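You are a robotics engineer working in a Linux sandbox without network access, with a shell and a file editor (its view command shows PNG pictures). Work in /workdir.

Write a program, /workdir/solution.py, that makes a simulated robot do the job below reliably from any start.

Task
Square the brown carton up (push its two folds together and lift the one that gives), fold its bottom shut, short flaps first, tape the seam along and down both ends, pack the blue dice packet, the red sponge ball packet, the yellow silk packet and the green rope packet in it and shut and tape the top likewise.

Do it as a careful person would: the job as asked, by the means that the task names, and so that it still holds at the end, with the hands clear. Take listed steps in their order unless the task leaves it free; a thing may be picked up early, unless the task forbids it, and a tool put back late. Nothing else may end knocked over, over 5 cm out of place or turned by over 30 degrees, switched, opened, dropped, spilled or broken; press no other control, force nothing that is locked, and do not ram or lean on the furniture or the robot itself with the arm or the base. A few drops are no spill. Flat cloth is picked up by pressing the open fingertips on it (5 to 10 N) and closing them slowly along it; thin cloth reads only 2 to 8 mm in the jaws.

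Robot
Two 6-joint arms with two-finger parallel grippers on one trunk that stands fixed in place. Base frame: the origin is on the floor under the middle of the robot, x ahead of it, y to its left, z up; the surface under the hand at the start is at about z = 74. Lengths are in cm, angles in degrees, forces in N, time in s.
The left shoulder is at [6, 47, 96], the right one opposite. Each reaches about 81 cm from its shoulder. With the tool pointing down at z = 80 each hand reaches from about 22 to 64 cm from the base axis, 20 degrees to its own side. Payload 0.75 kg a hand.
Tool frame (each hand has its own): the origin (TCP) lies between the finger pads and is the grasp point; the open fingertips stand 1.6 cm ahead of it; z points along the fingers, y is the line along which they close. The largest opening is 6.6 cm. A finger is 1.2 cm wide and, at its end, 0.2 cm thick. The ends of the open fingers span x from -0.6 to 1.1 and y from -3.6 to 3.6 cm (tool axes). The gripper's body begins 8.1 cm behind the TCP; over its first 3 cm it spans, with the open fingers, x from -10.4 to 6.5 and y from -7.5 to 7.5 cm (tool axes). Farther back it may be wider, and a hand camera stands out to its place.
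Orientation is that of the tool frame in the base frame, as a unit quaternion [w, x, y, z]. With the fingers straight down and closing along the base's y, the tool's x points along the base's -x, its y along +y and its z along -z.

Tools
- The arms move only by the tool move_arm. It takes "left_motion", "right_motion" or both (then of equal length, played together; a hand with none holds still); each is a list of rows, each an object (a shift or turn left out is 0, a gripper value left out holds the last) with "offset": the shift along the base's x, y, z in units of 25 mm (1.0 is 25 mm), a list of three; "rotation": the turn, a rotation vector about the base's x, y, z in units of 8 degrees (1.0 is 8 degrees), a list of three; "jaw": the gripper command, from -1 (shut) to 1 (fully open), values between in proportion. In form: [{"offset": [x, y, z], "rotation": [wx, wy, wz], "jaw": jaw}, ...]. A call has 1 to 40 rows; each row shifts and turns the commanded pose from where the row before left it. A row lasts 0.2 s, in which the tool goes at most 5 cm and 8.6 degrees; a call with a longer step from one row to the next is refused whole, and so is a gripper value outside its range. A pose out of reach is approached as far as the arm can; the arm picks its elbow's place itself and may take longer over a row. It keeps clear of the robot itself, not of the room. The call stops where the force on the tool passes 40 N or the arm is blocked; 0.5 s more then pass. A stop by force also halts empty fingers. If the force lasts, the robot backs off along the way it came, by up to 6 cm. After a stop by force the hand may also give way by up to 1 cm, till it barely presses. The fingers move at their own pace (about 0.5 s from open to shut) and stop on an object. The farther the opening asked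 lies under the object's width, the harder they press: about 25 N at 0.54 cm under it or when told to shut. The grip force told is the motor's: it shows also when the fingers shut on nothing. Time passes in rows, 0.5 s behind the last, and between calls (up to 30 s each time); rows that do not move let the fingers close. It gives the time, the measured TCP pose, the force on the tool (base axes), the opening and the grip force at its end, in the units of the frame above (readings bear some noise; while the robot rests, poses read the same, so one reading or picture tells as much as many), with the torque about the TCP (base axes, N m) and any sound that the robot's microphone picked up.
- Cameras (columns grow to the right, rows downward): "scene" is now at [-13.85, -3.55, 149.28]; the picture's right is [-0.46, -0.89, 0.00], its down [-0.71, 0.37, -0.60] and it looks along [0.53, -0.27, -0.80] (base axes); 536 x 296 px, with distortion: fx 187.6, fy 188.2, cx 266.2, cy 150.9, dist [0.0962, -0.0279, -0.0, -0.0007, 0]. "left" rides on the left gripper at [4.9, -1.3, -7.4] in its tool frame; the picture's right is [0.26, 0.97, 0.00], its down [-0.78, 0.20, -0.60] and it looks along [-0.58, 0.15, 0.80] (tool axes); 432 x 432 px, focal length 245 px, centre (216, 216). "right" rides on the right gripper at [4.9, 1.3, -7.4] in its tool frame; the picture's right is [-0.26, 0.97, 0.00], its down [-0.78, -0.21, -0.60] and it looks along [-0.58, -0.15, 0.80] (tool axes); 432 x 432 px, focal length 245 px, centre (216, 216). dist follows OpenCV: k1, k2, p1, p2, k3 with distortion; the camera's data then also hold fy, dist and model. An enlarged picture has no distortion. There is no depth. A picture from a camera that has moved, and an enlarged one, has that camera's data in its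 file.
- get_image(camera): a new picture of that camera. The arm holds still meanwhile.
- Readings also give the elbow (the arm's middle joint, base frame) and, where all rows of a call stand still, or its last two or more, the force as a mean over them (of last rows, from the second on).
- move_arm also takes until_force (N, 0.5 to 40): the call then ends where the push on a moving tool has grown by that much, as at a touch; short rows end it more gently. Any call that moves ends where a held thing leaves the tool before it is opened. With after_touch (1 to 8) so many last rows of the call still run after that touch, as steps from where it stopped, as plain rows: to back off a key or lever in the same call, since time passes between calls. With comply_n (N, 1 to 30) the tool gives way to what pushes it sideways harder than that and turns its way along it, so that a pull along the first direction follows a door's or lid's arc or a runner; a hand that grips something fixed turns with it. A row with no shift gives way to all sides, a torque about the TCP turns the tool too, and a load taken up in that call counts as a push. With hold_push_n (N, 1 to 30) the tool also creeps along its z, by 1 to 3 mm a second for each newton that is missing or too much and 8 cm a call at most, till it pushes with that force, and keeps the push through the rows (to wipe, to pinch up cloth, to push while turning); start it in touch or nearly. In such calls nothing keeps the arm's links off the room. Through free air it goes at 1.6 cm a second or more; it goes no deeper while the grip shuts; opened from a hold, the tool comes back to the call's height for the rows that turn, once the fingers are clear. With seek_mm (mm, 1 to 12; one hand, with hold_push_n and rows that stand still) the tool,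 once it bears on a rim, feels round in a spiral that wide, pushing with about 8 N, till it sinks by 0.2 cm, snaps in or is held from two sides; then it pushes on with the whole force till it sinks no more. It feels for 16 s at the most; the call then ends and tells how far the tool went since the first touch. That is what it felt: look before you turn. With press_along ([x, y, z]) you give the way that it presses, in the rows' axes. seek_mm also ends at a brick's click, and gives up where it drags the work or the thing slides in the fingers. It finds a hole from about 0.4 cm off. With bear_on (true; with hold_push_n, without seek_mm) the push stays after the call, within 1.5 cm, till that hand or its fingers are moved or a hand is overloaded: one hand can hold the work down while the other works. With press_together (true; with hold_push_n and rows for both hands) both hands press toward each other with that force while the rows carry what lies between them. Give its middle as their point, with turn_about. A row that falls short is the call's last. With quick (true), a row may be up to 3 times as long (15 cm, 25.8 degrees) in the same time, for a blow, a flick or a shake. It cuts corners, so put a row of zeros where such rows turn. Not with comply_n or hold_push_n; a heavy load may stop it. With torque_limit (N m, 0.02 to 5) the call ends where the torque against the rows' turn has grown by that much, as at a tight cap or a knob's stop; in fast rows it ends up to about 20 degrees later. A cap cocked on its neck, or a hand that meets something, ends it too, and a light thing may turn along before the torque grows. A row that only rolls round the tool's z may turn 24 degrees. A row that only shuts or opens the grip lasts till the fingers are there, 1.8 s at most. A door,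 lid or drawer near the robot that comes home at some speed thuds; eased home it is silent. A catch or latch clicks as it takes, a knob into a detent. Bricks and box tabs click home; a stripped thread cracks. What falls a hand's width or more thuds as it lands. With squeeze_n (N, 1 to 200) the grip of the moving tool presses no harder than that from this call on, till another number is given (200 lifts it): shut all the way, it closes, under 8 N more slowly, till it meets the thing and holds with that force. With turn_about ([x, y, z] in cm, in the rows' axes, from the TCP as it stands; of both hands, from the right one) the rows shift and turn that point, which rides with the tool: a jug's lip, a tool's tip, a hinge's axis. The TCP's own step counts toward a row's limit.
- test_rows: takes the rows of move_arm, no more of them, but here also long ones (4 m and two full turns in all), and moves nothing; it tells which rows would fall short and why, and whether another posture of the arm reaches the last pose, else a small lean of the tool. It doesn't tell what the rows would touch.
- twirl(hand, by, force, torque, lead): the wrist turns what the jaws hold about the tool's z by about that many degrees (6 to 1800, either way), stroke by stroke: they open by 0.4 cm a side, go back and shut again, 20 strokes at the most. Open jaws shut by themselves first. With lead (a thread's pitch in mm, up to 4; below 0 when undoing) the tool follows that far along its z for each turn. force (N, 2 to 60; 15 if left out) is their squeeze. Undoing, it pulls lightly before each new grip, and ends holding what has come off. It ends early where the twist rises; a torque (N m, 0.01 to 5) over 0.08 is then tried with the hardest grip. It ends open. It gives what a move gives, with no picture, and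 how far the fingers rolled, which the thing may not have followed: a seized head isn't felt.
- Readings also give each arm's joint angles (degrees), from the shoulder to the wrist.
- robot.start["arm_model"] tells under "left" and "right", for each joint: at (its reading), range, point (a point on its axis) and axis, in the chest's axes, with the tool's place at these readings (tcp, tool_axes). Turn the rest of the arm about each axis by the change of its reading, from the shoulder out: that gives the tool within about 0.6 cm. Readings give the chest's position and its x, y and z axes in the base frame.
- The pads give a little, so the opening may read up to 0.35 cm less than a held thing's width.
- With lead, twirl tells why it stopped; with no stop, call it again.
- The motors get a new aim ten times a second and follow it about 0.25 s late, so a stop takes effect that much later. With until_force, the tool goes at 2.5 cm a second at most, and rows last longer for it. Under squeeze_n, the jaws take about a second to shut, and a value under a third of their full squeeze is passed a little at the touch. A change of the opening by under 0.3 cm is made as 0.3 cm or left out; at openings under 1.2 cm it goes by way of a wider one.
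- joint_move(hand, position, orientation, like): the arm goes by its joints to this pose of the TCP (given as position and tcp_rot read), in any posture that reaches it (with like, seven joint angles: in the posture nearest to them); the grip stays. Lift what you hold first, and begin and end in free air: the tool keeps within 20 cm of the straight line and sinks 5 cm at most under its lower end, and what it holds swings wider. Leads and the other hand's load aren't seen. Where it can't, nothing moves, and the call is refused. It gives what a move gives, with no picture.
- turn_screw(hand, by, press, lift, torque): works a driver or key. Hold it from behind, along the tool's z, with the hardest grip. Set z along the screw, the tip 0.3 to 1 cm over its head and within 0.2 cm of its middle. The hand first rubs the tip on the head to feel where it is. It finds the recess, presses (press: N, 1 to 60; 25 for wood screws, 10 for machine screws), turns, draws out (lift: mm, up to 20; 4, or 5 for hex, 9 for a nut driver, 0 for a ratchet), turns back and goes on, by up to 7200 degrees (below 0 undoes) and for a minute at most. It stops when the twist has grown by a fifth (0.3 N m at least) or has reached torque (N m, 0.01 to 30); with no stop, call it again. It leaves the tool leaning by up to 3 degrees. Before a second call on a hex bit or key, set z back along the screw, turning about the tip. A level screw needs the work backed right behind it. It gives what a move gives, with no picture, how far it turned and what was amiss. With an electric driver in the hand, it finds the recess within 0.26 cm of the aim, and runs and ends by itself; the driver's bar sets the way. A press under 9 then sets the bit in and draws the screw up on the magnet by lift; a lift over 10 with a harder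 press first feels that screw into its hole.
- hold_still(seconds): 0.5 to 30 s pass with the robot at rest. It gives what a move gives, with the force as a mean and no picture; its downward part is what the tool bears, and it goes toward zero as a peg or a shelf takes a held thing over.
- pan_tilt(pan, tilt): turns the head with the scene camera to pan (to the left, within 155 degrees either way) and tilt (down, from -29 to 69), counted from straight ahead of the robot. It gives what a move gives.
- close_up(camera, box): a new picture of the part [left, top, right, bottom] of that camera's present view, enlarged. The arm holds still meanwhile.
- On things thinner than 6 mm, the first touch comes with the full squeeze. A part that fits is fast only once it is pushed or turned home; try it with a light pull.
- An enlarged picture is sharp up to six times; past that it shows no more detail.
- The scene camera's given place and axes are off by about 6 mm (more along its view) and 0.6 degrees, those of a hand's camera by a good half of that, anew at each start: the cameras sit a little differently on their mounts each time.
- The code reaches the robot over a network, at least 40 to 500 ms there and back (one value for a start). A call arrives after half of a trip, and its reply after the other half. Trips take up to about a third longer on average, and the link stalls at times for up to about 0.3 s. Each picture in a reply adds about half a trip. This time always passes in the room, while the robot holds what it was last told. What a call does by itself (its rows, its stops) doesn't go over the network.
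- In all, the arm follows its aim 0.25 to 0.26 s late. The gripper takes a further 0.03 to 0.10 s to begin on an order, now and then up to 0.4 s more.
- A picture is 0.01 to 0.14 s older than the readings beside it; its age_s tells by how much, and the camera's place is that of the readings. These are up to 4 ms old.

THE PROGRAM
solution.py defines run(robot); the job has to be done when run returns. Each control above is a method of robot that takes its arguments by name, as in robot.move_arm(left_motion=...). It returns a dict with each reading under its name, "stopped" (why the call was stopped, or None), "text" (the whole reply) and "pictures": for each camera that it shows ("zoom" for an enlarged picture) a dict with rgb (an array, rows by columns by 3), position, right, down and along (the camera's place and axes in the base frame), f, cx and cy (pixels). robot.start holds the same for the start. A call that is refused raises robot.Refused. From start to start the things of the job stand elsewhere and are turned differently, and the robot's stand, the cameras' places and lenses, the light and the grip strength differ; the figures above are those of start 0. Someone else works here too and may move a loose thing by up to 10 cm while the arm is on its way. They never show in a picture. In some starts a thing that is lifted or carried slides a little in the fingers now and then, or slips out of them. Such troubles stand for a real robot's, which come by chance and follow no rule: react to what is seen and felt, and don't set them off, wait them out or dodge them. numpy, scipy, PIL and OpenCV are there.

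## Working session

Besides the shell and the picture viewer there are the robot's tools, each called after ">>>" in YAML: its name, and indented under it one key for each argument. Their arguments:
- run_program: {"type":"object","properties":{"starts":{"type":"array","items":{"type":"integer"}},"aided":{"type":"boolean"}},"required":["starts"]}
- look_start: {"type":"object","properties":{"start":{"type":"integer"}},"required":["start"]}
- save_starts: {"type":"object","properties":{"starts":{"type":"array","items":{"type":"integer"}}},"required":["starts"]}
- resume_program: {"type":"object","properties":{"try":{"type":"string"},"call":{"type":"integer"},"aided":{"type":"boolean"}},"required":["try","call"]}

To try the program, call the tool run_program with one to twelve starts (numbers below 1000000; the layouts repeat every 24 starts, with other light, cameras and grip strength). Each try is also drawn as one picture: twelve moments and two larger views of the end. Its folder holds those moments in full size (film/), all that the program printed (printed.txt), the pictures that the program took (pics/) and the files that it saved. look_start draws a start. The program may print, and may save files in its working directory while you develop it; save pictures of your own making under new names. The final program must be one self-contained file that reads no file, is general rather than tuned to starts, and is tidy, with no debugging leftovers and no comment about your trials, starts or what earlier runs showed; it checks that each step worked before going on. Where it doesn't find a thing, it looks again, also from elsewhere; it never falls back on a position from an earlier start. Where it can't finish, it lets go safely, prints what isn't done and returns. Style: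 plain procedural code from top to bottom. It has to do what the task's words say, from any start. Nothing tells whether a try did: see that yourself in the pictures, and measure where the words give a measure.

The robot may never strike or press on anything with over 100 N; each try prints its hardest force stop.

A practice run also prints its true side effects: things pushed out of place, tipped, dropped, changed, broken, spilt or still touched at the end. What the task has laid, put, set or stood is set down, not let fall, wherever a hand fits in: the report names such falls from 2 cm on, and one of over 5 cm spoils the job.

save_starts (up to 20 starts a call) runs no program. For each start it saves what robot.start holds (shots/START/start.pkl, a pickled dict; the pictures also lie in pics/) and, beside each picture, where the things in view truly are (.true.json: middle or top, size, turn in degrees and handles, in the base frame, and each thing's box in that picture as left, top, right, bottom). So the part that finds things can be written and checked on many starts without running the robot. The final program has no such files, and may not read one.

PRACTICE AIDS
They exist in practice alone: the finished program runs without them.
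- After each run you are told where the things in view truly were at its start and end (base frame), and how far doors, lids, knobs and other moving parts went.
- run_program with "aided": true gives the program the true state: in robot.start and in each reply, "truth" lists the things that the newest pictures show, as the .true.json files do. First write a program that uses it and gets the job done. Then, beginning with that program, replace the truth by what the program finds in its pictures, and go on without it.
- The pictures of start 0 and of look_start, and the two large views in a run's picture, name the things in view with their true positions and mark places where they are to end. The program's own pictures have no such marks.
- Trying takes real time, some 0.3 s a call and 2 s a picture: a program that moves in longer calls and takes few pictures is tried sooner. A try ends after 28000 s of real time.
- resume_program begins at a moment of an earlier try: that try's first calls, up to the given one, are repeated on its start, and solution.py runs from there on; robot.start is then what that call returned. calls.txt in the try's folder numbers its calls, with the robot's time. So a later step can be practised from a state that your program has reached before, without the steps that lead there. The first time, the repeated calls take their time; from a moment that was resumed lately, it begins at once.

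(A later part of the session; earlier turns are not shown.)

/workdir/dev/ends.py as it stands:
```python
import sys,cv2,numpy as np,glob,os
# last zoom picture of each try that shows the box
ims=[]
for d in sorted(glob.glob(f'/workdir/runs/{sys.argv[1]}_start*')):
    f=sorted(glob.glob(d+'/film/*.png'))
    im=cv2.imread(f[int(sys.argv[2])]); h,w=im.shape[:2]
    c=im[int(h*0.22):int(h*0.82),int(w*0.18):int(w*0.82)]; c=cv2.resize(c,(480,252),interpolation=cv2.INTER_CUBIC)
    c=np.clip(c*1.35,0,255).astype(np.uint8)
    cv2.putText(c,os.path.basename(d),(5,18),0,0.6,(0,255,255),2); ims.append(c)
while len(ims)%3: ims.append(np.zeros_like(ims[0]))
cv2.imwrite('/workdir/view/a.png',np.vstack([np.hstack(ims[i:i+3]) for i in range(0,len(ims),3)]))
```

```bash
cd /workdir && cp dev/final_b.py solution.py && python3 dev/ends.py 178 11 && cat dev/x3.py && cat final.sh
```

```text
def run(robot):
    s, dd = pickle.load(open('/workdir/runs/179_start2021/ck_room.pkl', 'rb'))
    S.update(s); D.update(dd); S['robot'] = robot; S['reply'] = robot.start; _truth(robot.start)
    S['aim'] = {h: reading(h) for h in HANDS}; D['stage'] = 'pack'; D['dbg'] = 1
    S['handover'] = handover_place(); S['gun'] = find_gun()[:2]
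    S['box'] = dict(rim=vec(42, S['handover'][0][1] - 21.5, RIM_UPRIGHT), yaw=ACROSS, skew=0.0, flaps=vec(0, 0, -30, -30), lying=False, strip=False, taped=True)
    see_box(2, 3)
    S['packets']['blue'] = S['handover']
    tr('packet')
    pack_one('blue'); tr('packet'); pack_one('red'); tr('packet')
    look_at(vec(40, -15, 78), 22)
#!/bin/bash
cd /workdir; cat src/*.py | grep -v '^\s*\(DBG\|DBG_ROLL\|DBG_FLIP\|log\)(' > solution.py
python3 - <<'P'
import ast,collections,builtins
src=open('/workdir/solution.py').read(); t=ast.parse(src); exec(src,g:={})
used=collections.Counter(n.id for n in ast.walk(t) if isinstance(n,ast.Name) and isinstance(n.ctx,ast.Load))
print('unused globals',[k for k in g if not used[k] and k not in('run','__builtins__','__doc__')])
for f in t.body:
    if isinstance(f,ast.FunctionDef):
        st={n.id for n in ast.walk(f) if isinstance(n,ast.Name) and isinstance(n.ctx,ast.Store)}|{a.arg for n in ast.walk(f) if isinstance(n,ast.arguments) for a in n.args+n.kwonlyargs+[x for x in(n.vararg,n.kwarg) if x]}|{n.name for n in ast.walk(f) if isinstance(n,(ast.FunctionDef,ast.ExceptHandler)) and n is not f and n.name}
        ld={n.id for n in ast.walk(f) if isinstance(n,ast.Name) and isinstance(n.ctx,ast.Load)}
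        if st-ld-{'_'}: print('unused in',f.name,st-ld-{'_'})
        if ld-st-set(g)-set(dir(builtins)): print('UNDEFINED in',f.name,ld-st-set(g)-set(dir(builtins)))
print(len(src.splitlines()),'lines; longest',max(map(len,src.splitlines())))
P
```

View /workdir/view/a.png

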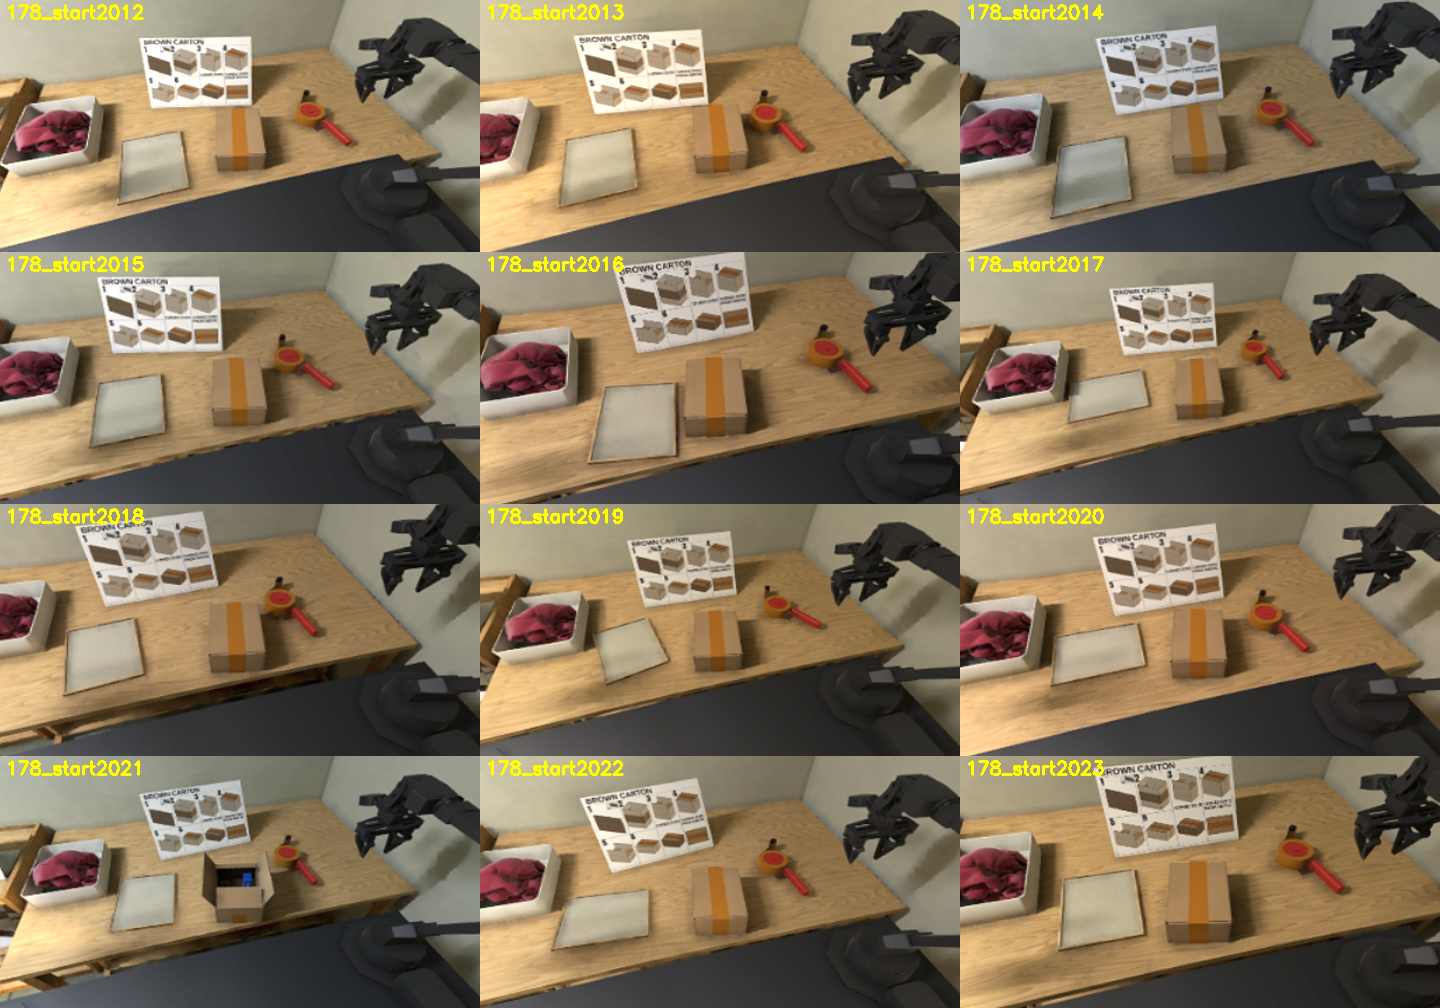

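```bash
cd /workdir && python3 dev/far.py 178; cat dev/far.py
```

```text
import glob,json,numpy as np,os,cv2,sys
ims=[]
for d in sorted(glob.glob(f'/workdir/runs/{sys.argv[1]}_start*')):
    lo=hi=None
    for f in sorted(glob.glob(d+'/pics/*_right.json'),key=lambda f:int(os.path.basename(f).split('_')[0])):
        j=json.load(open(f)); p=j.get('position'); a=j.get('along')
        if p and p[0]>52 and a[0]<-0.3:
            if p[2]>92: hi=f
            else: lo=f
    for f,t in((hi,'bottom'),(lo,'top')):
        c=np.zeros((240,240,3),np.uint8)
        if f:
            im=cv2.rotate(cv2.imread(f[:-5]+'.png'),cv2.ROTATE_90_CLOCKWISE)
            c=cv2.resize(im,(240,240),interpolation=cv2.INTER_AREA); c=np.clip(c*(150/np.percentile(c,80)),0,255).astype(np.uint8)
        cv2.putText(c,d[-4:]+' '+t,(5,16),0,0.55,(0,255,255),2); ims.append(c)
while len(ims)%6: ims.append(np.zeros_like(ims[0]))
cv2.imwrite('/workdir/view/a.png',np.vstack([np.hstack(ims[i:i+6]) for i in range(0,len(ims),6)]))
```

View /workdir/view/a.png

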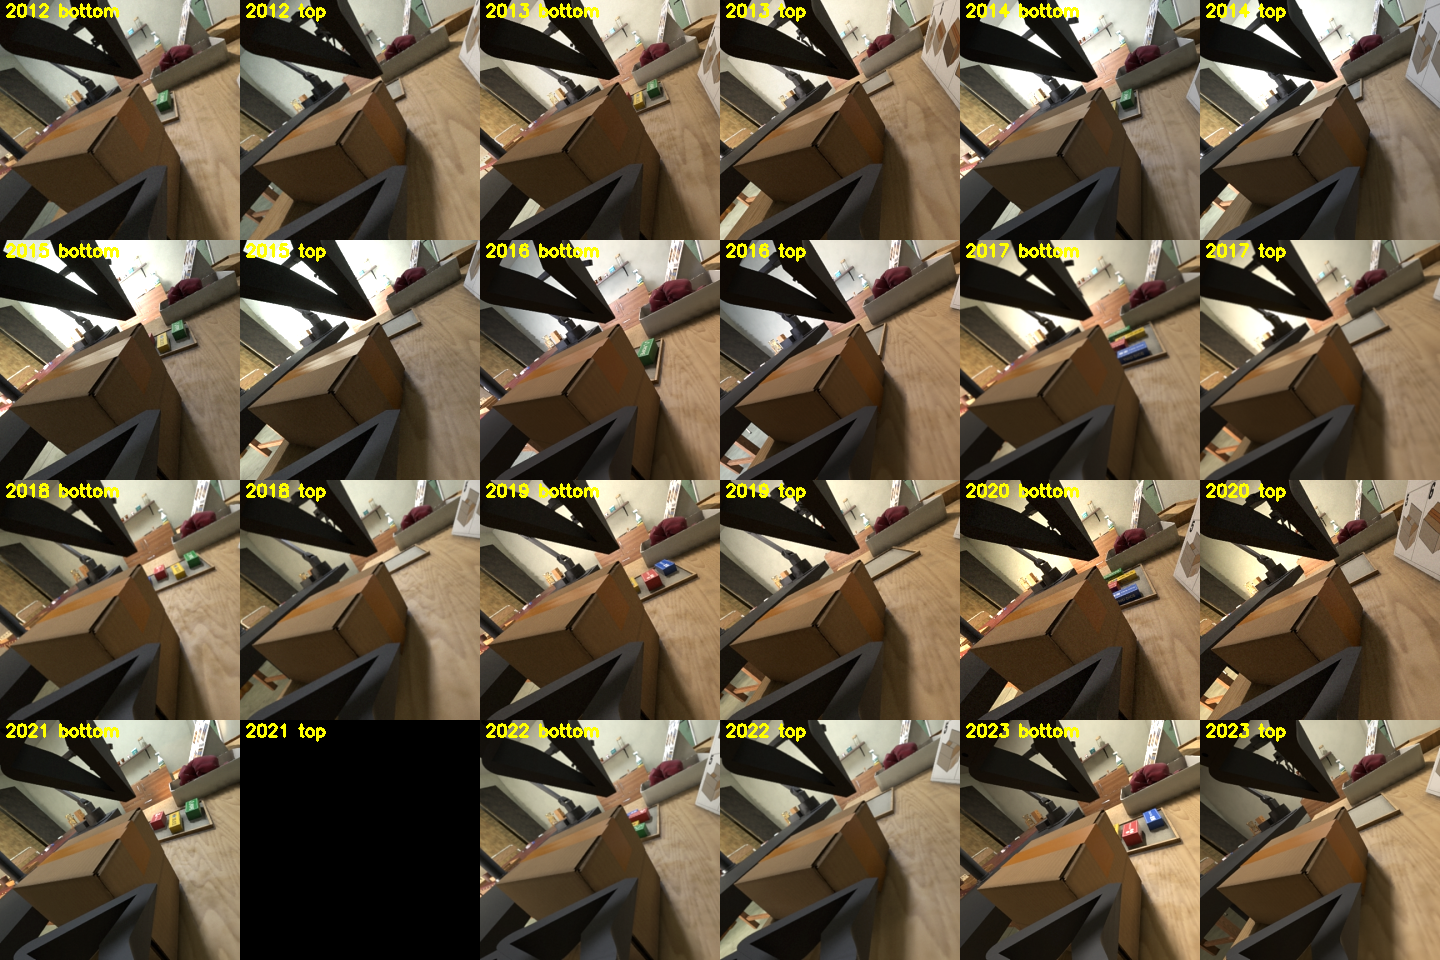

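```bash
cd /workdir && ls runs/178_start2012 | head -20; for d in runs/177_start2000 runs/178_start2023; do [ -f $d/solution.py ] && cmp $d/solution.py solution.py && echo same; done
cat dev/src_177/*.py | grep -v '^\s*\(DBG\|DBG_ROLL\|DBG_FLIP\|log\)(' | cmp - solution.py && echo "matches src_177"
python3 -m py_compile solution.py && echo compiled; wc -l solution.py
grep -n -i 'open(\|pickle\|truth\|DBG\|log(\|imwrite\|imread\|trial\|start [0-9]\|^import\|^from' solution.py | head -20
head -3 runs/178_start2021/calls.txt | cut -c1-300
for d in runs/17[78]_start*; do echo "$d $(grep -i -c 'thud' $d/calls.txt) $(grep -i -c 'slip\|left the\|leaves' $d/calls.txt) $(grep -i -c 'stopped' $d/calls.txt) $(wc -c < $d/printed.txt)"; done
```

```text
calls.txt
film
film.png
pics
printed.txt
solution.py
same
same
matches src_177
compiled
2206 solution.py
6:from contextlib import suppress
8:import cv2
9:import numpy as np
10:from scipy import ndimage
11:from scipy.optimize import least_squares
12:from scipy.spatial.transform import Rotation
423:    logs = np.log(cv2.GaussianBlur(rgb.astype(np.float32), (0, 0), 0.7) + 4)
425:    light = np.log(rgb.astype(np.float32).sum(-1) + 12)
504:            for trial in (x + step, x - step):
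505:                value = score(trial)
507:                    x, best = trial, value
804:    contrast = np.log(sample(view['light'], uv + 2.5 * normals) / sample(view['light'], uv - 2 * normals))
1 1.0 s move_arm
2 3.9 s move_arm
3 5.2 s pan_tilt
runs/177_start2000 0 0 0 0
runs/177_start2001 0 0 0 0
runs/177_start2002 0 0 0 0
runs/177_start2003 0 0 0 0
runs/177_start2004 0 0 0 0
runs/177_start2005 0 0 0 0
runs/177_start2006 0 0 0 0
runs/177_start2007 0 0 0 0
runs/177_start2008 0 0 0 0
runs/177_start2009 0 0 0 0
runs/177_start2010 0 0 0 0
runs/177_start2011 0 0 0 0
runs/178_start2012 0 0 0 0
runs/178_start2013 0 0 0 0
runs/178_start2014 0 0 0 0
runs/178_start2015 0 0 0 0
runs/178_start2016 0 0 0 0
runs/178_start2017 0 0 0 0
runs/178_start2018 0 0 0 0
runs/178_start2019 0 0 0 0
runs/178_start2020 0 0 0 0
runs/178_start2021 0 0 0 96
runs/178_start2022 0 0 0 0
runs/178_start2023 0 0 0 0
```

```bash
cd /workdir && sed -n 1,30p solution.py; tail -50 solution.py; sed -n 628,642p runs/178_start2021/calls.txt | cut -c1-260; cat runs/178_start2021/printed.txt
```

```text
"""Sets up the flat carton, tapes its bottom, packs the four packets and tapes its top.

The arms and the scene camera are first calibrated against each other. Every step then finds its things
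in fresh pictures, and is checked by sight or by feel and tried again if it did not work.
"""
from contextlib import suppress

import cv2
import numpy as np
from scipy import ndimage
from scipy.optimize import least_squares
from scipy.spatial.transform import Rotation

# Lengths are in cm and angles in degrees, in the base frame.
TABLE = 74.0
HANDS = ('left', 'right')
SIDE = {'left': 1, 'right': -1}
Z = np.array([0.0, 0.0, 1.0])
FLAT = np.array([1.0, 1.0, 0.0])
TIPS = np.array([0.35, 0.0, 1.6])

# What is known about this run: readings, aims, calibration and where things are.
S = {}


class Trouble(Exception):
    """A step that did not work and that trying again did not mend."""


# ---------------------------------------------------------------- geometry
    S.update(robot=robot, reply=robot.start, lens=np.zeros(6), offsets={h: np.zeros(6) for h in HANDS}, busy=set(),
             crept=set(), bearing={}, packed=set())
    S['aim'], S['hand looks'] = {h: reading(h) for h in HANDS}, False
    park(*HANDS)
    call('pan_tilt', pan=-15, tilt=48)
    S['scene'] = call('get_image', camera='scene')['pictures']['scene']


def shut_flaps():
    fold_short_flaps()
    tuck_short_flaps()
    fold_long_flaps()


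def let_go():
    """Lays down what the hands hold and takes them clear."""
    if 'right' in S['busy']:
        with suppress(Dropped):
            shift(right=Z * (108 - pose('right')[0][2]), step=1.5)
            put_gun_back()
    relax(*HANDS)
    for h in HANDS:
        jaws(h, 6.6, squeeze_n=200)
    park(*HANDS)
    S['busy'].clear()


def run(robot):
    steps = [('finding the things', (calibrate, survey, make_room)),
             ('squaring the carton up', (square_up, stand_up)),
             ('folding its bottom shut', (shut_flaps,)),
             ('taping its bottom', (tape_seam,)),
             ('packing it', (turn_over, spread_long_flaps, pack)),
             ('folding its top shut', (shut_flaps,)),
             ('taping its top', (tape_seam,))]
    begin(robot)
    try:
        while steps:
            for action in steps[0][1]:
                action()
            steps.pop(0)
    except (Trouble, robot.Refused) as trouble:
        print(f'Stopped, as {trouble}. Not done:', ', '.join(what for what, _ in steps))
        with suppress(Trouble, robot.Refused):
            let_go()
    try:
        if 'gun home' in S:
            slide_gun(*S['gun home'])
    except (Trouble, robot.Refused) as trouble:
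        print(f'The tape gun is not back at its place, as {trouble}.')
628 1081.3 s move_arm
629 1083.0 s move_arm
630 1083.1 s get_image
631 1086.7 s move_arm
632 1086.8 s close_up
633 1086.9 s close_up
634 1087.0 s close_up
635 1097.0 s move_arm
636 1097.1 s get_image
637 1098.9 s move_arm
638 1104.9 s move_arm
639 1104.9 s close_up
640 1105.1 s close_up
641 1105.2 s close_up
642 1114.8 s move_arm
Stopped, as the short flaps spring back too far. Not done: folding its top shut, taping its top
```

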